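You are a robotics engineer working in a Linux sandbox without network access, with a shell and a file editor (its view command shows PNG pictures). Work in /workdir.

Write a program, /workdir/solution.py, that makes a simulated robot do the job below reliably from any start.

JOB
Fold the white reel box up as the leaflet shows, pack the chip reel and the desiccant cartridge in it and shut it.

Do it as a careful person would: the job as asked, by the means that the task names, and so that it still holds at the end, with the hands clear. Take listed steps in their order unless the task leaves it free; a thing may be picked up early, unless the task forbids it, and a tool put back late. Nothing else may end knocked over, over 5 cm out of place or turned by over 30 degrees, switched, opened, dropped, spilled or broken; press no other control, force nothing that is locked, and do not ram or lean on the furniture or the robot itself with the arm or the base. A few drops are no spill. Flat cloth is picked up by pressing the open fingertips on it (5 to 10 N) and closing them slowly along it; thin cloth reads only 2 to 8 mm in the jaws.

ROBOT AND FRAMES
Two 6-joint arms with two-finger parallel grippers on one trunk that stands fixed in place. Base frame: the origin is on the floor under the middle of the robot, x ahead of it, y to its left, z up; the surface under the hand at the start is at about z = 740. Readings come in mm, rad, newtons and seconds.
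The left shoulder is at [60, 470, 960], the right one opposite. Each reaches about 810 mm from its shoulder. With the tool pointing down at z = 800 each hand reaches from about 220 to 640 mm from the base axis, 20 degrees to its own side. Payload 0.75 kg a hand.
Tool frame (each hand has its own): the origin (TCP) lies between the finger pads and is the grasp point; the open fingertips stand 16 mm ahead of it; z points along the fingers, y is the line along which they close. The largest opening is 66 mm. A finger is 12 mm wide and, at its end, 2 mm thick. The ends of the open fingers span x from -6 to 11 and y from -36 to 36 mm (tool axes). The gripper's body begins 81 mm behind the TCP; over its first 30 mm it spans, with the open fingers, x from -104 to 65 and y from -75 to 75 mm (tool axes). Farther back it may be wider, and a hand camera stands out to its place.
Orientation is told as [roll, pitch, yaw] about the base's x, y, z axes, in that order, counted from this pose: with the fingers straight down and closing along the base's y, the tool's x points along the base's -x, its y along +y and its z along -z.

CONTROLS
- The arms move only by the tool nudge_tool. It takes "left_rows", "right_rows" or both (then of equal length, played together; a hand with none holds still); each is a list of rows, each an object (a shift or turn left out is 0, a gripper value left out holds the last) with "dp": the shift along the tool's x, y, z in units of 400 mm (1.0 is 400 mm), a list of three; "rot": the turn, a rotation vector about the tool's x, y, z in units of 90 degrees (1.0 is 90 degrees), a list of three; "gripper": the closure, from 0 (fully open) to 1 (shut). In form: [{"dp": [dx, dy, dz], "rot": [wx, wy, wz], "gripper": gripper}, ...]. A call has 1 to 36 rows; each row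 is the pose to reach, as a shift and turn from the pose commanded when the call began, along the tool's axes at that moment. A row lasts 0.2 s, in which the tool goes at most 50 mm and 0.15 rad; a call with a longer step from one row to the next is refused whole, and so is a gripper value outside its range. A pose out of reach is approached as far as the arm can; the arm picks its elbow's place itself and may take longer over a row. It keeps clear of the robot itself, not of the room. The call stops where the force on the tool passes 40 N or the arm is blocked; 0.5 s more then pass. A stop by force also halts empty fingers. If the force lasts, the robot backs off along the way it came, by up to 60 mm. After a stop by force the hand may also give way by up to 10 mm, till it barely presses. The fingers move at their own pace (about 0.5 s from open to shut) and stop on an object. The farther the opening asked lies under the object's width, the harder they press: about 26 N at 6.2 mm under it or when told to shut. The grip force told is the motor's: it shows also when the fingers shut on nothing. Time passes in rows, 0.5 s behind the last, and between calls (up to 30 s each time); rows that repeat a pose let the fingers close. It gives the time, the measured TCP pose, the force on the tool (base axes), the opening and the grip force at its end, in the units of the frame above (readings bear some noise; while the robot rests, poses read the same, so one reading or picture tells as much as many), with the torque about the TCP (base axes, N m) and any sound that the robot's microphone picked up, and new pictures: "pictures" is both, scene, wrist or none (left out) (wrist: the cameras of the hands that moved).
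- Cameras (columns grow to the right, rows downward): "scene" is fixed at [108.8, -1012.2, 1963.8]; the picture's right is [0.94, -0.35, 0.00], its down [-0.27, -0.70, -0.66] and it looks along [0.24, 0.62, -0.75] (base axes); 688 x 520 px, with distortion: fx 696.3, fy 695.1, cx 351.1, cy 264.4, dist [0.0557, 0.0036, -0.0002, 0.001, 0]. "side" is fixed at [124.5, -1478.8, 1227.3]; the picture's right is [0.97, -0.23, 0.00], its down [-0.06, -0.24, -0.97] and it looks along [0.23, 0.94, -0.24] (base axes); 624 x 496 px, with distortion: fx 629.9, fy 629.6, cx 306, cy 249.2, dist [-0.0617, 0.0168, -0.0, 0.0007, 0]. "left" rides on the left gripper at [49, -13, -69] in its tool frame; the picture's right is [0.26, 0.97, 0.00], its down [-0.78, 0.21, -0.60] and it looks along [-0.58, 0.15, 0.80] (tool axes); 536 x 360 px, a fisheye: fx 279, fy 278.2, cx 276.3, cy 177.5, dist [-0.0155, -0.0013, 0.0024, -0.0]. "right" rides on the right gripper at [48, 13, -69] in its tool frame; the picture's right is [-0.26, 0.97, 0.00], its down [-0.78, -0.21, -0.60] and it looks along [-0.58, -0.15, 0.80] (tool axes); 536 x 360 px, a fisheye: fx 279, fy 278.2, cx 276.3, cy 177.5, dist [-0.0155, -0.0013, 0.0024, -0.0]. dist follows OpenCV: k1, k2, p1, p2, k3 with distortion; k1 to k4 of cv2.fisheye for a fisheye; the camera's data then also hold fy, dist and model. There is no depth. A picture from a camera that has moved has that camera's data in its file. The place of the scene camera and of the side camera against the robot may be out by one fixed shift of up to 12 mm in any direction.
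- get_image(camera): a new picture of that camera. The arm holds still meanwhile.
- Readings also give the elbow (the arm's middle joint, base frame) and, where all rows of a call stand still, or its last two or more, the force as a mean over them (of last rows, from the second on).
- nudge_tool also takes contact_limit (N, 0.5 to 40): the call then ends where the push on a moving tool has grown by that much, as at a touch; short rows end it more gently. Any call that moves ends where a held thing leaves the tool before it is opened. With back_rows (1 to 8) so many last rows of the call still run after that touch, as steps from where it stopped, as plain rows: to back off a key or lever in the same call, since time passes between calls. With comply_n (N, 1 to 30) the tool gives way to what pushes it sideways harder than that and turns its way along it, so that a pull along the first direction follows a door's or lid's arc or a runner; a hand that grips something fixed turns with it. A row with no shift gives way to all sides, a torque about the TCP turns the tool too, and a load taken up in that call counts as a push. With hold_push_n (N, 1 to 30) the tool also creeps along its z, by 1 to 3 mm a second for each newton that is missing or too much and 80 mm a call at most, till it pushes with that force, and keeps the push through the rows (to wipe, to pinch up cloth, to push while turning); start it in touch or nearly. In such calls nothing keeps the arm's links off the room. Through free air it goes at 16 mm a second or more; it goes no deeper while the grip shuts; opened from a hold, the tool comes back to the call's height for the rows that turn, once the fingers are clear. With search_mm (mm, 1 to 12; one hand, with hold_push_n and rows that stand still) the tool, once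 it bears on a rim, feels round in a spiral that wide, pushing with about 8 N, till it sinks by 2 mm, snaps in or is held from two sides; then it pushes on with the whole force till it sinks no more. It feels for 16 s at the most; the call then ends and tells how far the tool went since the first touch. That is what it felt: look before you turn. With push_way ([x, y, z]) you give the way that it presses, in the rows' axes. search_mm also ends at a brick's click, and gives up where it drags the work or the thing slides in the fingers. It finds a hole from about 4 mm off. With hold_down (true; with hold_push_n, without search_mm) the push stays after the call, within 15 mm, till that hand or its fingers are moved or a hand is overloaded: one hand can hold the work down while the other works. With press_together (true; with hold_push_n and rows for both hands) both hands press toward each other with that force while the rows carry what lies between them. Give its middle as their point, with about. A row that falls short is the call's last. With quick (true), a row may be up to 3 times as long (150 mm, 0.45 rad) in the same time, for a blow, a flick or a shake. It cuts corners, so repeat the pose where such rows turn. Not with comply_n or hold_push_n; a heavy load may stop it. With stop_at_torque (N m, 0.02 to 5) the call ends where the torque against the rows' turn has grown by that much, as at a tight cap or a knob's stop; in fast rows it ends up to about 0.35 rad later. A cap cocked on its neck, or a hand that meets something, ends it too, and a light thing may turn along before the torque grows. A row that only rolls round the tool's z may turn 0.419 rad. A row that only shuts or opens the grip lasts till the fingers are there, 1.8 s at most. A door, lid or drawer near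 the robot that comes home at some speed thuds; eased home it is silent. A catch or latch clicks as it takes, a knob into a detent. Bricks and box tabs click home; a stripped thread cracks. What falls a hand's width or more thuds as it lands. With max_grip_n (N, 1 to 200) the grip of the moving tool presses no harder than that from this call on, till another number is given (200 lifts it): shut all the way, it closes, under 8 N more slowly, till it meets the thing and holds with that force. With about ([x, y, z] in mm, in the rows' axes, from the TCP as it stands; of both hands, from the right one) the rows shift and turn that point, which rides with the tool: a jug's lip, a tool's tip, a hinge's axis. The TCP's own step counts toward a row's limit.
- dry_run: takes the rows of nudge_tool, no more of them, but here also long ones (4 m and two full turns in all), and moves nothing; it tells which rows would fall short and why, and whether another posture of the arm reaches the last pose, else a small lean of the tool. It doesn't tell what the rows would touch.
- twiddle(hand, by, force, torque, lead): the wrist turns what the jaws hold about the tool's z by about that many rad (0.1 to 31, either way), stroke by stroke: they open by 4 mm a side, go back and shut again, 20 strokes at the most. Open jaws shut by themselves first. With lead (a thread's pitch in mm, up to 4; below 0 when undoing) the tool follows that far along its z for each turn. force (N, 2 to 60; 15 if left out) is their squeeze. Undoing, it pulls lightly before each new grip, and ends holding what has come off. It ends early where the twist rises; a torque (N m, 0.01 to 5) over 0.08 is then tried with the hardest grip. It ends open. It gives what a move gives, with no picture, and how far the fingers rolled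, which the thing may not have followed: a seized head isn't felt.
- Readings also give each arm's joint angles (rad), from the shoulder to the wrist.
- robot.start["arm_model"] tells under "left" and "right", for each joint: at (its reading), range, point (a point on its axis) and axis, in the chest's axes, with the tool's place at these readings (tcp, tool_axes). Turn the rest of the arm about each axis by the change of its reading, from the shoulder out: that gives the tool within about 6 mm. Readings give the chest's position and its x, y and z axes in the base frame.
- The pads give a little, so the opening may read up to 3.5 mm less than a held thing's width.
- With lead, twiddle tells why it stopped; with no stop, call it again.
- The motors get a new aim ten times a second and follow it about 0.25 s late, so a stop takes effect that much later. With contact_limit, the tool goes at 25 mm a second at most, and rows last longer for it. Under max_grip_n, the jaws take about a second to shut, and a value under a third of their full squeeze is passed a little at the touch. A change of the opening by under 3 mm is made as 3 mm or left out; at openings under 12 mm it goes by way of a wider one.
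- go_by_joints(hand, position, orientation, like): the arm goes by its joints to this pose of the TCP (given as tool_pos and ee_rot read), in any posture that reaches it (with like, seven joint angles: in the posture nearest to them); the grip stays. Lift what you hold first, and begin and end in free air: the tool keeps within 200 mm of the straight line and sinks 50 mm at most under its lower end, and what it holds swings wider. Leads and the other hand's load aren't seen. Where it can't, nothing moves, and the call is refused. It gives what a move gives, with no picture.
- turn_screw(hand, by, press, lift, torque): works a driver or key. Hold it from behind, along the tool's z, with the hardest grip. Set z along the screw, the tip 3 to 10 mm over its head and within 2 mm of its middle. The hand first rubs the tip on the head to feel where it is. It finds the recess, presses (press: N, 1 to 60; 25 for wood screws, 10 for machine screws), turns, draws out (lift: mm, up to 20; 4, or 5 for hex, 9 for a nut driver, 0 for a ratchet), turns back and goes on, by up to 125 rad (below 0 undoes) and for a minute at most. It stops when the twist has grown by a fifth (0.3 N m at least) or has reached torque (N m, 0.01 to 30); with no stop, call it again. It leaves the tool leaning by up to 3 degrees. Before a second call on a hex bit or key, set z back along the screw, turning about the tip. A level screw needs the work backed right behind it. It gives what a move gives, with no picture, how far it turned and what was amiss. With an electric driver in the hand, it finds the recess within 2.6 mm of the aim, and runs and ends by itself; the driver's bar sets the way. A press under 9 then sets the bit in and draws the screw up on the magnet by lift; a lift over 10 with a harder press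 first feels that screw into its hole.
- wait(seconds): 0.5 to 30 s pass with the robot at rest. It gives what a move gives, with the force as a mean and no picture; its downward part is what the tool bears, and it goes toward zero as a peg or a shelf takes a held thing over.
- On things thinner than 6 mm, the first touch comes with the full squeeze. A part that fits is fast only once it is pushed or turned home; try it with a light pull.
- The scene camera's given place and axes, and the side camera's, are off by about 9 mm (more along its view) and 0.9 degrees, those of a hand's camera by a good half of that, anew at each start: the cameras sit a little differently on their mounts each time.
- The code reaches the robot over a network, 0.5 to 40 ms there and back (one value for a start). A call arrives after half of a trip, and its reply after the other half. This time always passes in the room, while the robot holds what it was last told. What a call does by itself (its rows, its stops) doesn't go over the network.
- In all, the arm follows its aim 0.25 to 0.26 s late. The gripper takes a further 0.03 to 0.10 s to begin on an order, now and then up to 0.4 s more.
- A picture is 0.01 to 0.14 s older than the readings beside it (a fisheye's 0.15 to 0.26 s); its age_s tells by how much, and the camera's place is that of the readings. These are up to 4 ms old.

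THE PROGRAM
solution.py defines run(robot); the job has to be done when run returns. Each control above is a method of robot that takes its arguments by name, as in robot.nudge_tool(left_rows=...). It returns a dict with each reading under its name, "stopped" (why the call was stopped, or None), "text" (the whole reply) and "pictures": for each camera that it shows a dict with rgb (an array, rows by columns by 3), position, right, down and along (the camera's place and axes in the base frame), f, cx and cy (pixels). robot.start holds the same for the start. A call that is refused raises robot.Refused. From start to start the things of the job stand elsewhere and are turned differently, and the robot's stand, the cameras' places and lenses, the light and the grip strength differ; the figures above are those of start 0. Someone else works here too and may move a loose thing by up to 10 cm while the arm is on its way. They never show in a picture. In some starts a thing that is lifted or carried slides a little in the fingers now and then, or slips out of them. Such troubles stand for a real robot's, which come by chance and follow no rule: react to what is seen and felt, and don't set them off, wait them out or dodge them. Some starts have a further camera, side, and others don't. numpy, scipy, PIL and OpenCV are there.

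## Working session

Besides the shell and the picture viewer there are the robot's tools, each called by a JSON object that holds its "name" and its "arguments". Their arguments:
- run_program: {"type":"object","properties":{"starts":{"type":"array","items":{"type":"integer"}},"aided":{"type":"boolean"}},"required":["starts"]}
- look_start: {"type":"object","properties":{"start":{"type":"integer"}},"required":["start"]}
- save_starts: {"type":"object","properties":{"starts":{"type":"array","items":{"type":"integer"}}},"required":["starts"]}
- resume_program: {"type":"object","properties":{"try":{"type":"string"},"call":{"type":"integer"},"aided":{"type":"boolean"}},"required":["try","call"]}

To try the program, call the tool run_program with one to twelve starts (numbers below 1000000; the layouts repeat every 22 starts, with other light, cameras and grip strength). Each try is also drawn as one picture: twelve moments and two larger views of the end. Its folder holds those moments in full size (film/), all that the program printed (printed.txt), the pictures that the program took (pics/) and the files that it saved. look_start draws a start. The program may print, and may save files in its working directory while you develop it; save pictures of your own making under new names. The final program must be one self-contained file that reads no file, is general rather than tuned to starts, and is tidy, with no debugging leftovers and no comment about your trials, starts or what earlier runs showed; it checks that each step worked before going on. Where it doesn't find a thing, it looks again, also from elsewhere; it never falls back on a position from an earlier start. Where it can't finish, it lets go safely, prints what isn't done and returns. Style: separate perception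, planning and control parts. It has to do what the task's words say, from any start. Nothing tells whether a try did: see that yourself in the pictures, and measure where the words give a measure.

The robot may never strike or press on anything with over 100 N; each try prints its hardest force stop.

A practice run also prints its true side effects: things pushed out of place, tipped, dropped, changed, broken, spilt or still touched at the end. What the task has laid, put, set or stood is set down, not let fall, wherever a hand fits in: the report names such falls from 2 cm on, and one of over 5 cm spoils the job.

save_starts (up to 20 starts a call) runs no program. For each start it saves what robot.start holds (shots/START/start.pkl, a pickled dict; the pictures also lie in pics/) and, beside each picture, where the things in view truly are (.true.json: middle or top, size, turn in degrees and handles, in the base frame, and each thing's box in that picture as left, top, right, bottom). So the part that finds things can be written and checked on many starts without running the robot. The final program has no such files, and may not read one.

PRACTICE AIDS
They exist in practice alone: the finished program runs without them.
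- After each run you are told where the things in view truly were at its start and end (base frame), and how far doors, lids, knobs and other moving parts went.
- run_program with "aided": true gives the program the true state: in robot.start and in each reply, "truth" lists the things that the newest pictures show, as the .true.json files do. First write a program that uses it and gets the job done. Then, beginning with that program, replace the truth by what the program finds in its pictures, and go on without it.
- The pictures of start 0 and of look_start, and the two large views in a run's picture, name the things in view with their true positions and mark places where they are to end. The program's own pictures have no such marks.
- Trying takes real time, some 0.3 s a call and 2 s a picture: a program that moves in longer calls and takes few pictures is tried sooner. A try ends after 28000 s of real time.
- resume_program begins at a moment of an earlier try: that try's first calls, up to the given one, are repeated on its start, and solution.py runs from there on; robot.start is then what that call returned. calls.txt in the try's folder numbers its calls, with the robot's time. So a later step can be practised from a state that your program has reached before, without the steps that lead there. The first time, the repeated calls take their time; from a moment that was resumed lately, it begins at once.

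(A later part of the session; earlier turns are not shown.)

```bash
cd /workdir && cat src/e_plan.py src/e_plan2.py
```

```text
# ======================================================================================================
# Planning: paths of a hand and the room around it
# ======================================================================================================

@dataclass(frozen=True)
class Aim:
    """Where a point of the hand (tip, in tool axes) is to be, how the hand stands, and how hard it pushes."""
    point: np.ndarray
    R: np.ndarray
    tip: np.ndarray = field(default_factory=fingertip)
    gap: float = OPEN
    force: np.ndarray = field(default_factory=lambda: np.zeros(3))
    pace: float = 30.
    hold: int = 0

    @property
    def tcp(self):
        return self.point - self.R @ self.tip

    def but(self, **changes):
        return replace(self, **{'hold': 0, **changes})

    def shifted(self, shift, **changes):
        return self.but(point=self.point + shift, **changes)

    def by(self, tip):
        """The same pose, told by another point of the hand."""
        return self.but(point=self.tcp + self.R @ tip, tip=tip)

    def free(self):
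        return self.but(force=np.zeros(3), pace=30.)


def rows_between(start, aims, turn_pace=.11):
    """One aim for each row on the way through the given aims."""
    rows = []
    for end in aims:
        spin = rotvec(start.R.T @ end.R)
        count = int(np.ceil(max(1, np.linalg.norm(end.point - start.point) / end.pace, np.linalg.norm(spin) / turn_pace,
                                np.linalg.norm(end.force - start.force) / 4) - 1e-6))
        for share in np.arange(1, count + 1) / count:
            mix = {key: getattr(start, key) * (1 - share) + getattr(end, key) * share for key in ('point', 'tip', 'force')}
            rows.append(Aim(R=start.R @ rot(spin * share), gap=end.gap, **mix))
        rows += rows[-1:] * end.hold
        start = end
    return rows


def attitude(heading, lean, roll=0.):
    """Fingers leaning from straight down toward a heading; at no roll the jaws close level, the camera underneath."""
    return turn(EZ, heading) @ turn(EY, -lean) @ HAND_DOWN @ turn(EZ, roll)


@dataclass
class Block:
    centre: np.ndarray
    R: np.ndarray
    half: np.ndarray

    def distance(self, points):
        beyond = abs((points - self.centre) @ self.R) - self.half
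        return np.linalg.norm(np.maximum(beyond, 0), axis=-1) + np.minimum(beyond.max(-1), 0)


def panel_blocks(box):
    blocks = []
    for name in NAMES:
        low, high = np.min(PANELS[name][3], 0), np.max(PANELS[name][3], 0)
        blocks.append(Block(box.at(*(low + high) / 2, CARD / 2, name), box.frames[name][0], vec(*(high - low) / 2, CARD / 2)))
    return blocks


PLATFORM = Block(vec(-135, 0, 808), np.eye(3), vec(300, 900, 27))
MAST = Block(vec(-60, 0, 1200), np.eye(3), vec(60, 60, 400))

# Balls that cover a hand, in tool axes: x, y, z, radius. Those of the fingers count y from the pad.
FINGER_BALLS = np.array([(3.5, 2, 11, 5), (3, 5, 1, 8), (2, 9, -12, 12), (0, 13, -30, 17), (-3, 17, -52, 24), (-3, 18, -74, 26)], float)
BODY_BALLS = np.array([(0, -56, -98, 22), (0, 56, -98, 22), (0, -22, -102, 28), (0, 22, -102, 28), (49, 0, -76, 25),
                       (-80, 0, -112, 32), (-48, 0, -126, 28), (0, 0, -135, 40), (0, 0, -170, 36), (0, 0, -200, 36)], float)
FINGERS = 2 * len(FINGER_BALLS)


def arm_balls(hand, q, gap):
    """Centres and radii of balls that cover an arm, fingers first."""
    posture = Posture(hand, q)
    finger = FINGER_BALLS + vec(0, gap / 2, 0, 0)
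    balls = np.vstack([finger, finger * vec(1, -1, 1, 1), BODY_BALLS])
    links = np.vstack([np.linspace(posture.wrist, posture.elbow, 8)[1:], np.linspace(posture.elbow, posture.shoulder, 6)[1:-1]])
    return np.vstack([posture.p + balls[:, :3] @ posture.R.T, links]), np.r_[balls[:, 3], np.full(len(links), 38.)]


class Room:
    """What one arm has to keep clear of."""

    def __init__(self, hand, kinematics, blocks, work=(), other_arm=None):
        self.hand, self.kinematics, self.other_arm = hand, kinematics, other_arm
        self.blocks, self.work = [PLATFORM, MAST, *blocks], list(work)

    def balls(self, q, gap):
        centres, radii = arm_balls(self.hand, q + self.kinematics.offsets, gap)
        return centres @ self.kinematics.tilt.T + self.kinematics.shift, radii

    def clearance(self, q, gap, touching=False):
        """The least distance to anything; touching fingers may meet the table and the work."""
        centres, radii = self.balls(q, gap)
        near = np.min([centres[:, 2] - TABLE] + [block.distance(centres) for block in self.work], 0)
        if touching:
            near[:FINGERS] = np.inf
        near = np.min([near] + [block.distance(centres) for block in self.blocks], 0)
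        if self.other_arm:
            others, other_radii = self.other_arm
            near = np.minimum(near, (np.linalg.norm(centres[:, None] - others, axis=2) - other_radii).min(1))
        return (near - radii).min()

    def ease(self, aims, touching=True):
        """How comfortably the arm follows these aims: at least 0 where it can, 1 where there is room to spare."""
        least, last = np.inf, None
        for aim in aims:
            q, margin = self.kinematics.joints(aim.tcp, aim.R)
            if margin < 0 or last is not None and abs(q - last).max() > 1.2:
                return min(margin, -.01) - 1
            least, last = min(least, (margin - .02) / .35, (q[4] - .4) / .4, (self.clearance(q, aim.gap, touching) - 6) / 35), q
        return least

    def _passes(self, postures, gap, spare):
        """Whether the way keeps its distance; near its ends it need keep no more than they do."""
        tips = np.array([Posture(self.hand, q).p for q in postures])
        gone = np.r_[0, np.cumsum(np.linalg.norm(np.diff(tips, axis=0), axis=1))]
        first, last = (self.clearance(postures[i], gap) - 3 for i in (0, -1))
        needed = np.minimum(spare, np.minimum(first + .25 * gone, last + .25 * (gone[-1] - gone)))
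        order = np.argsort(abs(np.arange(len(postures)) - len(postures) / 2))
        return all(self.clearance(postures[i], gap) >= needed[i] for i in order)

    def _steps(self, corners):
        postures = [corners[0]]
        for a, b in zip(corners, corners[1:]):
            fine = [Posture(self.hand, q) for q in np.linspace(a, b, 7)]
            length = max(max(np.linalg.norm(s.p - t.p) / 38, np.linalg.norm(rotvec(s.R.T @ t.R)) / .125) for s, t in zip(fine, fine[1:]))
            postures += list(np.linspace(a, b, int(np.ceil(6 * length)) + 1)[1:])
        return postures

    def _raised(self, q, height):
        """A posture with the hand higher, drawn in as far as the arm needs."""
        p, R = self.kinematics.pose(q)
        inward = unit((SHOULDER[self.hand] - p) * vec(1, 1, 0))
        for share in (0, .3, .6, 1):
            raised, margin = self.kinematics.joints(p + height * (EZ + share * inward), R)
            if margin > 0 and abs(raised - q).max() < 1.5:
                return raised
        return q

    def way(self, start, goal, gap, spare=25.):
        """Joint angles, row by row, on a clear way between two postures."""
        ways = [[start, goal]]
        for height in (40, 80, 130, 190, 260):
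            ways += [[start, self._raised((start + goal) / 2, height), goal],
                     [start, self._raised(start, height), self._raised(goal, height), goal]]
        rng = np.random.default_rng(0)
        for _ in range(60):
            a, b = self._raised(start, rng.uniform(30, 200)), self._raised(goal, rng.uniform(30, 200))
            middle = (a + b) / 2 + rng.normal(size=6) * vec(.3, .3, .25, .3, .3, .6)
            if inverse(self.hand, Posture(self.hand, middle).p, Posture(self.hand, middle).R)[1] > 0 and middle[4] > 0:
                ways.append([start, a, middle, b, goal])
        for room in (spare, spare / 2):
            for corners in ways:
                postures = self._steps(corners)
                if self._passes(postures, gap, room):
                    return postures[1:]
        raise Unreachable(f'no clear way for the {self.hand} hand')


# ======================================================================================================
# Planning: folds
# ======================================================================================================

@dataclass
class Crease:
    """A place on the crease of a panel whose parent lies on the table."""
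    hinge: np.ndarray
    out: np.ndarray
    length: float

    @classmethod
    def of(cls, box, name, along):
        _, point, out, outline = PANELS[name]
        point = vec(*point) + along * vec(*out)[::-1] ** 2
        return cls(box.at(*point, CARD / 2), box.way(*out), ((outline - point) @ out).max())

    def at(self, radius, degrees, behind=0.):
        """A point in the plane of the panel when it is folded so far, or some way behind its outer face."""
        return self.hinge + self.radial(degrees) * radius - self.normal(degrees) * behind

    def radial(self, degrees):
        c, s = polar(1, degrees)
        return self.out * c + EZ * s

    def normal(self, degrees):
        return self.radial(degrees + 90)

    def angle(self, point, behind=0.):
        """How far the panel is folded when a point lies some way behind it."""
        x, z = (point - self.hinge) @ self.out, (point - self.hinge)[2]
        return np.degrees(np.arctan2(z, x) + np.arcsin(min(behind / np.hypot(x, z), 1)))

    def hand(self, finger, lean, swing):
        """A pad facing the panel's edge, leaning under it and swung along it; also the finger's lower corner."""
        R = turn(np.cross(EZ, self.out), lean) @ turn(self.out, swing) @ hand_axes(-EZ, finger * self.out)
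        corner = -np.sign(R[2, 0])
        toe = np.degrees(np.arcsin(corner * R[:, 0] @ self.out)) + 5
        return turn(EZ, toe * np.sign(np.cross(self.out, corner * R[:, 0])[2])) @ R, fingertip(finger, corner=corner)


def spring_back(degrees):
    return np.interp(degrees, (0, 15, 31, 70, 110, 140), (0, 12, 22, 40, 56, 65))


CREASE_MOMENT = 150.


def roll_stages(box, name, along, finger, lean, swing, top=33., push=6.5):
    """Lift the card by the edge of a panel, so that it bends at the crease of the opposite, pinned one."""
    crease = Crease.of(box, name, along)
    axis = Crease(crease.hinge - 2 * abs(PANELS[name][1][0]) * crease.out, crease.out, 0)
    radius = np.linalg.norm(crease.hinge - axis.hinge) + crease.length
    R, tip = crease.hand(finger, lean, swing)
    edge = Aim(crease.at(crease.length, 0) - .5 * EZ, R, tip, pace=4)
    beside = edge.shifted(5 * crease.out)

    def lifted(degrees, pace):
        return edge.but(point=axis.at(radius - degrees / 25, degrees, .5), pace=pace,
                        force=axis.normal(degrees) * min(1, .4 + degrees / 30) - axis.radial(degrees) * push)

    hover = beside.shifted(30 * EZ, pace=30, hold=1)
    return [hover, beside.shifted(6 * EZ, pace=30), beside.but(force=-3 * EZ), edge.but(force=-(push + 2.5) * crease.out - 3 * EZ),
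            edge.but(force=-push * crease.out, hold=1), lifted(1, 1.5), lifted(3, 3),
            *(lifted(a, 8) for a in np.linspace(8, top, 4)), *(lifted(a, 14) for a in np.linspace(top, 1, 4)[1:]),
            edge.shifted(10 * crease.out + 5 * EZ), hover.but()]


def fold_stages(box, name, along, finger, lean, swing, final=163.):
    """Put a pad under the raised edge of a panel and push the panel up and over."""
    crease, start = Crease.of(box, name, along), max(box.angles[name], 6.)
    R, tip = crease.hand(finger, lean, swing)
    down, slope = -crease.radial(90 - lean - 4.5), 90 - lean - 4.5
    radius = crease.length - 13

    def pushed(degrees):
        moment = CREASE_MOMENT * min((degrees - start) / 18, 1)
        if degrees < slope:
            edge = crease.at(crease.length, degrees, CARD / 2)
            point = edge + down * min(np.interp(degrees, (10, 45), (7, 13)), (edge[2] - TABLE - 1) / -down[2])
            force = crease.normal(degrees) * moment / crease.length - crease.radial(degrees) * 4 * np.cos(np.radians(degrees))
        else:
            point, force = crease.at(radius, degrees, CARD / 2 + .5), crease.normal(degrees) * moment / radius
        return Aim(point, R, tip, force=force, pace=7)

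    first = pushed(start).but(pace=4)
    beside = first.shifted(9 * crease.out, force=np.zeros(3))
    hover = beside.shifted(EZ * (crease.at(crease.length, start)[2] + 22 - beside.point[2]), pace=30, hold=1)
    return [hover, beside.shifted(6 * EZ, pace=30), beside, first, *(pushed(a) for a in np.arange(start + 12, final - 6, 14)), pushed(final)]



def ear_stages(box, name, R, final=150.):
    """Sweep an ear round its crease with the shut fingers."""
    side, (_, v), (_, out), outline = PANELS[name]
    u = np.sign(outline[0][0]) * (SIDE_U + 47)

    def behind(degrees, distance, upright):
        along, inward = turn(EZ, degrees)[:2, :2] @ vec(37, -distance)
        frame = box.folded({side: max(box.angles[side], upright)})
        return frame.at(u, v + out * along, CARD / 2 + inward, side), frame.frames[side][0] @ vec(0, *polar(1, degrees + 90)) * vec(1, 1, 0)

    def pushed(degrees):
        point, _ = behind(degrees, 7.5, 80)
        way = unit(behind(degrees + 1, 0, 80)[0] - behind(degrees, 0, 80)[0])
        return Aim(point, R, vec(TIP_X, 0, -1), gap=0, force=way * 1.2, pace=12)

    beside = pushed(0).but(point=behind(min(box.angles[name], 60), 22, 0)[0], pace=15)
    arc = [pushed(a) for a in np.linspace(max(box.angles[name], 0) + 15, final, 7)]
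    back = [aim.free() for aim in arc[-2:1:-1]]
    return [beside.shifted(32 * EZ, pace=30), beside, *arc, *back, back[-1].shifted(45 * EZ)]


EAR_STIFFNESS = 1.7


def front_shape(box, wall, bend):
    inner = np.interp(bend, (0, 15, 55, 90), (0, 14, 18, 85))
    return box.folded({'front': wall, 'top': 2 * bend - inner, 'inner': inner})


def grip_aim(box, name, along, finger, swing):
    """The jaws astride an upright panel."""
    crease = Crease.of(box, name, along)
    R = turn(crease.out, swing) @ hand_axes(-EZ, finger * crease.out)
    return Aim(crease.at(crease.length - 14, 90), R, vec(TIP_X, 0, 2), pace=20)


def tilt_stages(box, name, along, finger, swing, pinned, share, top=40.):
    """Take an upright panel, and tip the card about the crease of a pinned one."""
    grip = grip_aim(box, name, along, finger, swing)
    axis, centre = box.hinges[pinned]

    def tipped(degrees):
        point = centre + turn(axis, -degrees) @ (grip.point - (grip.point - Crease.of(box, name, along).hinge) * (1 - share) - centre)
        return grip.but(point=point + (grip.point - Crease.of(box, name, along).hinge) * (1 - share), R=turn(axis, -degrees * share) @ grip.R, gap=0, pace=14)

    up = [tipped(a) for a in np.linspace(0, top, 5)]
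    return [grip.shifted(45 * EZ, pace=30), grip, up[0].but(hold=3), *up[1:], *up[-2::-1], grip.but(hold=2), grip.shifted(45 * EZ)]


def curl_stages(box, finger, lean, swing):
    """Put a pad under the raised edge of the front and curl it up."""
    out = box.way(0, -1)
    R, tip = Crease.of(box, 'front', 0).hand(finger, lean, swing)
    edge = box.at(0, -221, 0, 'inner')
    first = Aim(edge - min(edge[2] - TABLE - 3, 10) * EZ, R, tip, pace=5)
    beside = first.shifted(10 * out)

    def raised(wall, bend, under, force):
        return Aim(front_shape(box, wall, bend).at(0, -221, 1, 'inner') - under * EZ, R, tip, force=-force * out, pace=6)

    def curled(wall, bend, force):
        shape = front_shape(box, wall, bend)
        return Aim(shape.at(0, -207, 0, 'inner'), R, tip, force=shape.frames['inner'][0] @ vec(0, *force), pace=7)

    curl = [first.but(force=-3 * out), raised(20, 4, 10, 3), raised(33, 7, 11, 3), raised(46, 8, 12, 2.5),
            curled(66, 8, (0, 1.6)), curled(88, 8, (0, 1.6)), curled(91, 25, (0, 3.5)), curled(91, 45, (0, 3.5))]
    back = [aim.but(force=np.zeros(3), pace=15) for aim in curl[-2:1:-1]]
    return [beside.shifted(35 * EZ, pace=30, hold=1), beside.but(pace=15), *curl, *back, back[-1].shifted(70 * EZ, pace=25)]


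def tuck_stages(box, finger, swing, lean=25.):
    """Push the raised inner wall over the ears with one finger, and pinch the double wall until its tabs are home."""
    inward, across = box.way(0, 1), box.way(1, 0)

    def hand(degrees):
        return turn(across, degrees) @ turn(inward, swing) @ hand_axes(-EZ, finger * inward)

    def curled(wall, bend, degrees, gap, force):
        shape = front_shape(box, wall, bend)
        return Aim(shape.at(0, -207, -1, 'inner'), hand(degrees), fingertip(finger, gap), gap, shape.frames['inner'][0] @ vec(0, *force), 7)

    over = [curled(wall, bend, lean, 54, force) for wall, bend, force in
            ((70, 20, (0, 1)), (88, 26, (0, 2.5)), (91, 38, (0, 3.5)), (90, 48, (0, 3.5)))]
    beside = over[0].but(point=box.at(0, -221, 0, 'inner') - 14 * inward - 10 * EZ, force=np.zeros(3), pace=20)
    pinch = []
    for bend in np.linspace(53, 88, 9):
        degrees = np.interp(bend, (56, 84), (lean, 0))
        aim = curled(90, bend, degrees, 0, (0, 0))
        gap = max((box.local(aim.point)[1] + WALL_V + CARD / 2) / np.cos(np.radians(degrees)), 12)
        pinch.append(aim.but(tip=fingertip(finger, gap), gap=gap, force=2 * inward - 4 * EZ * np.sin(np.radians(2 * bend))))
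    shut = pinch[-1].by(fingertip()).but(gap=0, force=np.zeros(3), hold=4)
    return [beside.shifted(30 * EZ, pace=30), beside, *over, *pinch, shut, shut.but(gap=30, hold=2), shut.shifted(60 * EZ, gap=30, pace=20)]
```

```bash
cd /workdir && cat src/f_control.py src/g_job.py dev/shim.py dev/pre.py dev/sides.py dev/ears.py dev/steps.py dev/w6.py
```

```text
# ======================================================================================================
# Control: soft joints with friction, driven through nudge_tool
# ======================================================================================================

STIFFNESS = vec(95, 265, 227, 35, 37, 20) * 1000


def sag_and_slack(q):
    """How far gravity and friction keep each joint from its command."""
    upper, fore = np.sin(q[1] + ELBOW_OFFSET), np.sin(q[1] + q[2])
    return (vec(0, .0035 + .017 * upper + .006 * fore, .001 + .007 * fore, 0, .001, 0),
            vec(.0022, .0075 + .0105 * max(upper, 0), .0068, .001, .0038, .0005))


class Stopped(Failure):
    """The robot ended a move early."""


class Arm:
    """What one arm was last told, and which way the friction in each of its joints stands."""

    def __init__(self, hand):
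        self.hand, self.gap, self.rub = hand, OPEN, np.zeros(6)
        self.aim = self.q = self.command = None

    def lead(self, q, force=np.zeros(3), tip=np.zeros(3)):
        """The joint command that brings the arm to q and lets it push there."""
        posture, (sag, slack) = Posture(self.hand, q), sag_and_slack(q)
        self.rub, self.q = np.clip(self.rub + (q - self.q) / .002, -1, 1), q
        return q - sag + slack * self.rub + posture.jacobian(posture.p + posture.R @ tip) @ force / STIFFNESS


class Rig:
    """Moves the hands to poses in the frame of the estimate, and takes pictures."""

    def __init__(self, robot, estimate):
        self.robot, self.estimate, self.reading = robot, estimate, robot.start
        self.arms, self.mounts = {hand: Arm(hand) for hand in HANDS}, {}
        for hand in HANDS:
            self._resume(hand)

    def read_pose(self, hand, reading=None):
        reading = reading or self.reading
        return vec(*reading[hand + '_tool_pos']), Rotation.from_euler('xyz', reading[hand + '_ee_rot']).as_matrix() @ HAND_DOWN

    def joints(self, hand):
        return inverse(hand, *self.read_pose(hand))[0]

    def width(self, hand):
        return self.reading[hand + '_gripper_width']

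    def aim(self, hand):
        return self.arms[hand].aim

    def actual(self, hand):
        """The last aim, moved to where the hand has got to."""
        aim, (p, R) = self.aim(hand), self.estimate.kinematics(hand).pose(self.joints(hand))
        return aim.but(point=p + R @ aim.tip, R=R)

    def _resume(self, hand):
        """Take the present pose as the commanded one, as the robot does after a stop."""
        arm = self.arms[hand]
        arm.q = arm.command = self.joints(hand)
        arm.aim = Aim(*self.estimate.kinematics(hand).pose(arm.q), np.zeros(3), arm.gap).by(arm.aim.tip if arm.aim else fingertip())

    def synchronise(self, hand, rise=0.):
        """Command a pose outright, so that later rows count from a known one."""
        arm, (p, R) = self.arms[hand], self.read_pose(hand)
        arm.q = self.joints(hand)
        arm.command = arm.lead(inverse(hand, p + rise * EZ, R)[0])
        goal = Posture(hand, arm.command)
        self.reading = self.robot.go_by_joints(hand=hand, position=goal.p.tolist(),
                                               orientation=Rotation.from_matrix(goal.R @ HAND_DOWN).as_euler('xyz').tolist())
        arm.aim = Aim(*self.estimate.kinematics(hand).pose(arm.q), np.zeros(3), arm.gap).by(arm.aim.tip)

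    def move(self, hand, *aims, **options):
        self.move_both({hand: aims}, **options)

    def move_both(self, paths, **options):
        commands = {}
        for hand, aims in paths.items():
            arm, kinematics, rows = self.arms[hand], self.estimate.kinematics(hand), rows_between(self.aim(hand), aims)
            solved = [kinematics.joints(row.tcp, row.R) for row in rows]
            if min(margin for _, margin in solved) < -.03 or abs(np.diff([arm.q] + [q for q, _ in solved], axis=0)).max() > 1.2:
                raise Unreachable(f'the {hand} hand cannot reach')
            commands[hand] = [(q, row) for (q, _), row in zip(solved, rows)]
        for hand, aims in paths.items():
            arm = self.arms[hand]
            commands[hand] = [(arm.lead(q, row.force, row.tip), row.gap) for q, row in commands[hand]]
            arm.aim = aims[-1].but()
        self._play(commands, options)

    def push(self, hand, force, way):
        """Push from where the hand has got to, with the joints ready to move along a way."""
        arm, aim = self.arms[hand], self.actual(hand)
        arm.q, arm.aim = self.estimate.kinematics(hand).joints(aim.tcp - 3 * way, aim.R)[0], aim
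        self.move(hand, aim.but(force=force))

    def travel(self, hand, postures, goal):
        """Follow joint angles through free air to an aim."""
        arm = self.arms[hand]
        commands = [(arm.lead(q), goal.gap) for q in postures + postures[-1:] * goal.hold]
        arm.aim = goal.free()
        if commands:
            self._play({hand: commands}, {})

    def _play(self, commands, options):
        count = max(len(rows) for rows in commands.values())
        steps = {hand: [] for hand in commands}
        last = {hand: self.arms[hand].command for hand in commands}
        for i in range(count):
            wanted = {hand: rows[min(i, len(rows) - 1)] for hand, rows in commands.items()}
            ends = [(Posture(hand, last[hand]), Posture(hand, q)) for hand, (q, _) in wanted.items()]
            parts = 1 + int(max(max(np.linalg.norm(a.p - b.p) / 46, np.linalg.norm(rotvec(a.R.T @ b.R)) / .14) for a, b in ends))
            for hand, (q, gap) in wanted.items():
                steps[hand] += [(between, gap) for between in np.linspace(last[hand], q, parts + 1)[1:]]
                last[hand] = q
        for first in range(0, len(steps[hand]), 36):
            rows = {hand + '_rows': self._rows(self.arms[hand], part[first:first + 36]) for hand, part in steps.items()}
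            self.reading = self.robot.nudge_tool(**rows, **options)
            if self.reading['stopped']:
                for hand in HANDS:
                    self._resume(hand)
                raise Stopped(self.reading['stopped'])

    @staticmethod
    def _rows(arm, steps):
        origin, rows = Posture(arm.hand, arm.command), []
        for q, gap in steps:
            posture = Posture(arm.hand, q)
            rows.append({'dp': ((posture.p - origin.p) @ origin.R / 400).tolist(),
                         'rot': (rotvec(origin.R.T @ posture.R) / (np.pi / 2)).tolist()})
            if abs(gap - arm.gap) >= 3 or gap != arm.gap and gap in (0, OPEN):
                rows[-1]['gripper'], arm.gap = float(np.clip(1 - gap / OPEN, 0, 1)), gap
            arm.command = q
        return rows

    def shot(self, source, reading=None):
        """A new picture (or that of a reading) for the estimate."""
        if reading is None:
            reading = self.robot.get_image(camera=source)
        camera = Camera(reading['pictures'][source])
        if source not in HANDS:
            return Shot(source, camera)
        p, R = self.read_pose(source)
        mount, share = self.mounts.get(source, (None, 0))
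        if share < .93 and self.width(source) > OPEN - 1:
            fitted = fit_mount(camera.moved(R.T, -R.T @ p), self.width(source))
            mount, share = self.mounts[source] = fitted if fitted[1] >= share else (mount, share)
        camera.p, camera.R = mount.p, mount.R
        return Shot(source, camera, self.joints(source))


# ======================================================================================================
# Skills that all steps share
# ======================================================================================================

class Worker:
    """Both hands, what is known of the table, and moves that keep clear of it all."""

    def __init__(self, robot):
        self.estimate = Estimate()
        self.rig = Rig(robot, self.estimate)
        self.things = {}

    @property
    def box(self):
        return self.estimate.box()

    def balls(self, hand, aims=None):
        """The space that an arm takes up now, or on its way through some aims."""
        room = Room(hand, self.estimate.kinematics(hand), [])
        if aims is None:
            return room.balls(self.rig.joints(hand), self.rig.aim(hand).gap)
        swept = [room.balls(room.kinematics.joints(aim.tcp, aim.R)[0], aim.gap) for aim in aims]
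        return np.vstack([centres for centres, _ in swept]), np.concatenate([radii for _, radii in swept])

    def room(self, hand, other_arm=None, box=None):
        return Room(hand, self.estimate.kinematics(hand), list(self.things.values()), panel_blocks(box or self.box), other_arm)

    def go(self, hand, aim):
        """Take a clear way through the air."""
        room = self.room(hand, self.balls(other(hand)))
        goal, margin = room.kinematics.joints(aim.tcp, aim.R)
        if margin < -.02:
            raise Unreachable(f'the {hand} hand cannot reach')
        self.rig.travel(hand, room.way(self.rig.arms[hand].q, goal, max(aim.gap, self.rig.aim(hand).gap)), aim)

    def look(self, source):
        return self.estimate.update(self.rig.shot(source))

    def rest_aim(self, hand):
        side = 1 if hand == 'left' else -1
        return Aim(vec(330, side * 330, 1060), attitude(-side * 25, 10))

    def rise(self, hand, height=40.):
        aim = self.rig.aim(hand).free()
        self.rig.move(hand, aim.shifted(height * EZ))

    def meet_edge(self, hand, edge):
        """Slide a fingertip along the table until it bears on an edge; gives how far that is from the plan."""
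        way, table = unit(edge.force), self.rig.actual(hand).point[2]
        last, extra = self.rig.actual(hand).point, 0.
        for _ in range(6):
            self.rig.push(hand, edge.force + extra * way - (3 - extra / 2) * EZ, way)
            point = self.rig.actual(hand).point
            beyond, moved, last = (point - edge.point) @ way, (point - last) @ way, point
            if beyond > 5 or point[2] > table + 2.2:
                raise Failure('the fingertip went over the edge')
            if moved < .8:
                if beyond > -2 or extra > 3:
                    break
                extra += 2
        return way * beyond + EZ * (point - edge.point)[2]

    def pin_aims(self, hand, point, heading, lean, roll, force, gap):
        """Hover, touch and press with both fingertips."""
        R = attitude(heading, lean, roll)
        touch = Aim(point, R, fingertip(corner=-np.sign(R[2, 0])), gap)
        return [touch.shifted(35 * EZ), touch.shifted(6 * EZ), touch.but(force=-force * EZ, pace=4)]

    def choose_pin(self, hand, points, other_arm, force=14., gap=OPEN):
        """The most comfortable way to hold the card down at one of some points (the first are liked best)."""
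        room, best = self.room(hand, other_arm), (-np.inf, None)
        for rank, point in enumerate(points):
            outward = np.degrees(np.arctan2(*(point - SHOULDER[hand])[1::-1]))
            for swing, lean, roll in ((s, l, r) for s in (0, -30, 30, -60, 60) for l in (20, 30, 40, 48) for r in (0, 180)):
                aims = self.pin_aims(hand, point, outward + swing, lean, roll, force, gap)
                ease = min(room.ease(aims[::2]), 1) - .1 * rank - abs(swing) / 600 - lean / 400
                if ease > best[0]:
                    best = ease, aims
        return best

    def pin(self, hand, aims):
        self.go(hand, aims[0])
        self.rig.move(hand, *aims[1:])

    def choose(self, options, pin_points, force=14., gap=OPEN):
        """The best of some (hand, maker of aims, liking) together with a pin for the other hand."""
        rated = []
        for hand, make, liking in options:
            aims = make(self.box)
            rated.append((min(self.room(hand).ease(aims), 1) + liking, hand, make, aims))
        best = (-np.inf, None, None, None)
        for ease, hand, make, aims in sorted(rated, key=lambda r: -r[0])[:5]:
            if ease > max(best[0], -.5):
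                pin_ease, pin = self.choose_pin(other(hand), pin_points(make), self.balls(hand, aims[::2]), force, gap)
                if min(ease, pin_ease + .2) > best[0]:
                    best = min(ease, pin_ease + .2), hand, make, pin
        return best


import pickle, base64, traceback
np.set_printoptions(suppress=True, precision=1, linewidth=200)
class Count:
    def __init__(s,robot,n=0): s._r=robot; s.n=n; s.start=robot.start; s.Refused=robot.Refused; s.T={}; s.new=set(); s.note(robot.start)
    def note(s,r):
        s.new=set()
        for t in r.get('truth',[]): n=t['name'].replace('white reel box','').strip(); s.T[n]=t; s.new.add(n)
        return r
    def __getattr__(s,k):
        f=getattr(s._r,k)
        def call(**a):
            s.n+=1; return s.note(f(**a))
        return call
TN={'side+':'right side','side-':'left side','back ear+':'right back ear','back ear-':'left back ear','front ear+':'right front ear','front ear-':'left front ear','front':'front wall','top':'wall top','inner':'inner wall','back':'back wall','lid':'lid','wing+':'right lid wing','wing-':'left lid wing','flap':'lid flap'}
DEV=dict(marks={},shots=[],log=[])
def true_box():
    r=DEV['robot']; b=r.T['']; c=vec(*b['centre']); y=np.radians(b['yaw'])
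    if 'lid' in r.new and 'back wall' in r.T:
        d=vec(*r.T['back wall' if abs(r.T['back wall']['now'])>2 else 'lid']['pivot'])-c; y2=np.arctan2(d[1],d[0])-np.pi/2
        if abs(wrap(y2-y))<0.012: y=y+wrap(y2-y)/2
    return Box(c[0],c[1],y,{k:r.T[v]['now'] for k,v in TN.items() if v in r.T})
def say(*names):
    r=DEV['robot']; b=r.T.get('')
    if b is None: return ''
    return '[%d %d y%d%s '%(*b['centre'][:2],b['yaw'],' TILT%s z%d'%(b['tilt'],b['centre'][2]) if b['tilt'] else '')+' '.join('%s=%s%s'%(n,r.T[TN[n]]['now'] if TN[n] in r.T else '','' if TN[n] in r.new else '?') for n in names)+']'
def mark(name,job):
    r=job.rig.robot; job.rig.robot=None; reading=job.rig.reading; job.rig.reading={k:v for k,v in reading.items() if k not in('pictures','text','truth')}
    for m,_ in job.rig.mounts.values(): m.rgb=None
    DEV['marks'][name]=dict(n=r.n,T=dict(r.T),job=freeze(job)); job.rig.robot=r; job.rig.reading=reading
    pickle.dump(DEV['marks'],open('marks.pkl','wb')); print('MARK',name,r.n,'t',reading['clock'])
def freeze(o):
    if type(o).__name__ in globals() and hasattr(o,'__dict__') and type(o) is globals()[type(o).__name__]: return ('@obj',type(o).__name__,id(o),freeze(o.__dict__))
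    if isinstance(o,dict): return {k:freeze(v) for k,v in o.items()}
    if isinstance(o,(list,tuple)): return type(o)(freeze(v) for v in o)
    return o.copy() if isinstance(o,np.ndarray) else o
def thaw(o,memo):
    if isinstance(o,tuple) and len(o)==4 and isinstance(o[0],str) and o[0]=='@obj':
        if o[2] not in memo: memo[o[2]]=object.__new__(globals()[o[1]]); memo[o[2]].__dict__.update(thaw(o[3],memo))
        return memo[o[2]]
    if isinstance(o,dict): return {k:thaw(v,memo) for k,v in o.items()}
    if isinstance(o,(list,tuple)): return type(o)(thaw(v,memo) for v in o)
    return o
_play0=Rig._play
def _play(s,commands,options):
    _play0(s,commands,options)
    for h in commands:
        a=s.arms[h]; DEV['log'].append(dict(h=h,cmd=a.command.copy(),q=a.q.copy(),rub=a.rub.copy(),meas=s.joints(h),force=a.aim.force,z=a.aim.point[2],F=s.reading[h+'_ft_force'],M=s.reading[h+'_moment'],n=s.robot.n))
Rig._play=_play
_shot0=Rig.shot
def _shot(s,source,reading=None):
    sh=_shot0(s,source,reading); r=s.robot; cam=dict(sh.camera.__dict__); cam['rgb']=cv2.imencode('.png',cam['rgb'])[1]
    tb=true_box() if '' in r.T else None
    DEV['shots'].append(dict(n=r.n,source=source,cam=cam,q=sh.q,x=s.estimate.x.copy(),P=s.estimate.P.copy(),T={k:v for k,v in r.T.items()},new=set(r.new),true=tb and (tb.origin,tb.yaw,tb.angles))); return sh
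Rig.shot=_shot
def run(robot):
    st=pickle.loads(base64.b64decode(STATE)) if 'STATE' in globals() else None
    r=DEV['robot']=Count(robot,st['n'] if st else 0); job=None
    if st:
        r.T={**st['T'],**r.T}; job=thaw(st['job'],{}); job.rig.robot=r; job.rig.reading=robot.start
    try: trial(r,job)
    except Exception: print(traceback.format_exc()[-900:])
    pickle.dump((DEV['shots'],DEV['log']),open('rec.pkl','wb'))
def truth_things(job):
    T=DEV['robot'].T
    if 'chip reel' in T:
        t=T['chip reel']; job.things['reel']=Block(vec(*t['centre'][:2],833),turn(EZ,t['yaw']),vec(92,35,95))
    t=T.get('box leaflet',dict(centre=[730,50,873],yaw=-90)); job.things['leaflet']=Block(vec(*t['centre']),turn(EZ,t['yaw']+90)@turn(EY,-54),vec(166,212,5))
def truth_angles(job,spread=1.):
    b=true_box()
    for k,v in b.angles.items():
        if TN[k] in DEV['robot'].new: job.estimate.expect_angle(k,v,spread if v else .1)
def setup(robot):
    job=Worker(robot); b=true_box(); job.estimate.expect_place(*b.origin[:2],b.yaw,1,.005); truth_things(job)
    for h in HANDS: job.rig.synchronise(h,20); job.rig.shot(h)
    for h in HANDS: job.go(h,job.rest_aim(h))
    for h,sg in(('left',1),('right',-1)):
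        for u,v,z,az,lean,roll in((0,sg*60,150,-sg*50,10,sg*50),(-70,sg*80,80,-sg*90,15,0),(40,sg*80,70,-sg*60,35,90*sg),(-40,sg*40,70,-sg*60,30,-60*sg)):
            try: job.go(h,Aim(job.box.at(u,v,z),attitude(az,lean,roll),hold=1))
            except Failure as e: print(h,e); continue
            f=job.look(h); print(h[0],f and '%.2f'%f.share(),end=' ')
        job.go(h,job.rest_aim(h))
    print('est',job.estimate.x[28:30],np.degrees(job.estimate.x[30:31]),say()); mark('cal',job); return job
from functools import partial
def pick(job,fn,n,s,leans,swings,pins,**kw):
    opts=[(h,partial(fn,name=n,along=V,finger=f,lean=L,swing=sw,**kw),-abs(sw)/200) for h in HANDS for V in(-85,0,85) for f in(1,-1) for L in leans for sw in swings]
    e,h,m,pin=job.choose(opts,pins); print(fn.__name__,n,'%.2f'%e,h,m and list(m.keywords.values())[1:5])
    if e<-.1: raise Failure('no way')
    return h,m,pin
def away(job):
    for h in HANDS: job.rise(h,15)
    for h in HANDS: job.go(h,job.rest_aim(h))
def roll(job,s,push):
    n,o=sided('side',s),sided('side',-s); T=job.rig.robot.T
    h,make,pin=pick(job,roll_stages,n,s,(12,),(0,-15,15),lambda m:[job.box.at(-s*137,np.clip(m.keywords['along']+dv,-65,65),CARD) for dv in(0,-40,40)],push=push)
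    job.go(h,make(job.box)[0]); job.pin(other(h),pin); job.estimate.loosen_place(1.5,.01); f=job.look(h); A=make(job.box); out=[]
    for seg in(A[1:5],A[5:8],A[8:11]):
        job.rig.move(h,*seg); e=job.box.local(job.rig.actual(h).point)-job.box.local(seg[-1].point); out.append('%s/%s/%s(%.0f,%.0f,%.0f)'%(T['']['tilt'],T[TN[o]]['now'],T[TN[n]]['now'],*e))
    job.rig.move(h,*A[11:]); job.rise(other(h)); job.estimate.expect_angle(o,9,4); job.estimate.expect_angle(n,job.box.angles[n],3); job.estimate.loosen_place(2,.015)
    g=[job.look(x) for x in HANDS]; print(f and '%.2f'%f.share(),' '.join(out),say(n,o),'est',[x and round(x.share(),2) for x in g],vec(job.box.angles[n],job.box.angles[o])); away(job)
def fold(job,s):
    n=sided('side',s); T=job.rig.robot.T
    h,make,pin=pick(job,fold_stages,n,s,(8,),(0,-20,20),lambda m:[job.box.at(-s*u,np.clip(m.keywords['along'],-65,65),CARD) for u in(60,20)])
    job.go(h,make(job.box)[0]); job.pin(other(h),pin); job.estimate.loosen_place(1.5,.01); f=job.look(h); A=make(job.box); cr=Crease.of(job.box,n,make.keywords['along']); out=[]
    job.rig.move(h,*A[1:4])
    for i in range(4,len(A),4):
        seg=A[i:i+4]; job.rig.move(h,*seg); a=job.rig.actual(h).point
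        out.append('%.0f:%.0f:%s/%s r%.0f'%(cr.angle(seg[-1].point,2),cr.angle(a,2),T[TN[n]]['now'],T['']['tilt'],np.linalg.norm(np.cross(a-cr.hinge,np.cross(EZ,cr.out)))))
    job.rig.shot('scene'); back=[a.free().but(pace=12) for a in A[:3:-1] if cr.angle(a.point)>45]
    job.rig.move(h,*back,back[-1].shifted(50*EZ,pace=20)); print(f and '%.2f'%f.share(),' | '.join(out),say(n,sided('front ear',s),sided('back ear',s)))
    job.estimate.expect_angle(n,82,8); job.estimate.loosen_place(3,.02)
    for k in('front ear','back ear'): job.estimate.expect_angle(sided(k,s),-20,15)
    job.rise(other(h)); g=[job.look(x) for x in HANDS]; print('est',[x and round(x.share(),2) for x in g],vec(*[job.box.angles[sided(k,s)] for k in('side','front ear','back ear')]),job.box.origin[:2]); truth_angles(job); away(job)
def truth_sync(job,look=True):
    if look: job.rig.shot('scene')
    b=true_box(); job.estimate.expect_place(*b.origin[:2],b.yaw,1,.008); truth_angles(job)
def attitudes(h,point,leans=(0,15,30),swings=(0,-40,40),rolls=(0,90,-90,180)):
    out=np.degrees(np.arctan2(*(point-SHOULDER[h])[1::-1]))
    return [(attitude(out+s,l,r),-l/200-abs(s)/600) for l in leans for s in (swings if l else (0,)) for r in rolls]
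def ear(job,n,final=150):
    T=job.rig.robot.T; sg=np.sign(PANELS[n][2][1]); p=job.box.at(*np.mean(PANELS[n][3],0),0,n)
    opts=[(h,partial(ear_stages,name=n,R=R,final=final),k) for h in HANDS for R,k in attitudes(h,p)]
    e,h,make,pin=job.choose(opts,lambda m:[job.box.at(0,-sg*v,CARD) for v in(30,70)],10)
    job.pin(other(h),pin); job.go(h,make(job.box)[0]); job.rig.shot(h); A=make(job.box); out=[]
    for seg in(A[1:5],A[5:7],A[7:9]):
        job.rig.move(h,*seg); out.append('%s/%s(%.0f,%.0f,%.0f)'%(T[TN[n]]['now'],T[TN[PANELS[n][0]]]['now'],*(job.box.local(job.rig.actual(h).point)-job.box.local(seg[-1].point))))
    job.rig.move(h,*A[9:]); job.rig.shot(h); print(n,'%.2f'%e,h,out,say(n,PANELS[n][0])); truth_sync(job,False); job.rise(other(h)); away(job)
import re
def sounds(job): return re.findall(r'[^.;\n]*(?:click|thud|sound)[^.;\n]*',job.rig.reading.get('text',''))
def steps(job,h,A,js,names,shots=()):
    i=0
    for j in (*js,len(A)):
        try: job.rig.move(h,*A[i:j])
        except Stopped as e:
            print(e)
            if 'held' not in str(e): raise
            job.rig.move(h,A[j-1])
        finally:
            if j in shots: job.rig.shot(other(h)); job.rig.shot('scene')
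            print(j,job.box.local(A[j-1].point),job.box.local(job.rig.actual(h).point)-job.box.local(A[j-1].point),'g%.0f/%.0f'%(A[j-1].gap,job.rig.width(h)),(vec(*job.rig.reading[h+'_ft_force'])@job.box.R).round(),say(*names),sounds(job) or ''); i=j
def front(job):
    opts=[(h,partial(tilt_stages,name=n,along=V,finger=f,swing=sw*sg,pinned='front',share=1),0) for h in HANDS for n,sg in(('side+',1),('side-',-1)) for V in(50,) for f in(1,-1) for sw in(-30,-15,0)]
    e,h,make,pin=job.choose(opts,lambda m:[job.box.at(0,-135,CARD)],gap=20); print('tilt %.2f'%e,h,make.keywords)
    job.pin(other(h),pin); A=make(job.box); job.go(h,A[0]); job.rig.shot(h)
    job.rig.move(h,*A); job.rise(other(h)); away(job); truth_sync(job); print(say('front','top','inner','side+','side-')); mark('tilted',job)
    opts=[(h,partial(curl_stages,finger=f,lean=12,swing=sw),-abs(sw)/200) for h in HANDS for f in(1,-1) for sw in(5,18,-18)]
    e,h,make,pin=job.choose(opts,lambda m:[job.box.at(0,v,CARD) for v in(40,70)]); print('curl %.2f'%e,h,make.keywords)
    job.pin(other(h),pin); job.go(h,make(job.box)[0]); job.estimate.loosen_place(1.5,.01); job.look(h)
    steps(job,h,make(job.box),(6,8,9,10),('front','top','inner')); job.rig.shot(h); truth_sync(job,False); mark('curled',job)
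    assert job.box.angles['front']>15
    opts=[(job.room(h,job.balls(other(h))).ease(tuck_stages(job.box,f,sw))-abs(sw)/200,f,sw) for f in(1,-1) for sw in(0,15,-15,30,-30)]; e,f,sw=max(opts); print('tuck %.2f'%e,f,sw)
    A=tuck_stages(job.box,f,sw); job.go(h,A[0]); job.rig.shot(h)
    steps(job,h,A,(4,6,8,10,12,15,16),('front','top','inner','front ear+','side+'),(6,10,16))
    job.rise(other(h)); away(job)
def trial(robot,job):
    truth_things(job); fold(job,1); fold(job,-1); truth_sync(job); mark('sides',job)
    for n in('front ear+','front ear-','back ear+','back ear-'): ear(job,n)
    truth_sync(job); mark('ears',job)
    front(job); truth_sync(job); print(true_box().angles); mark('front',job)
```

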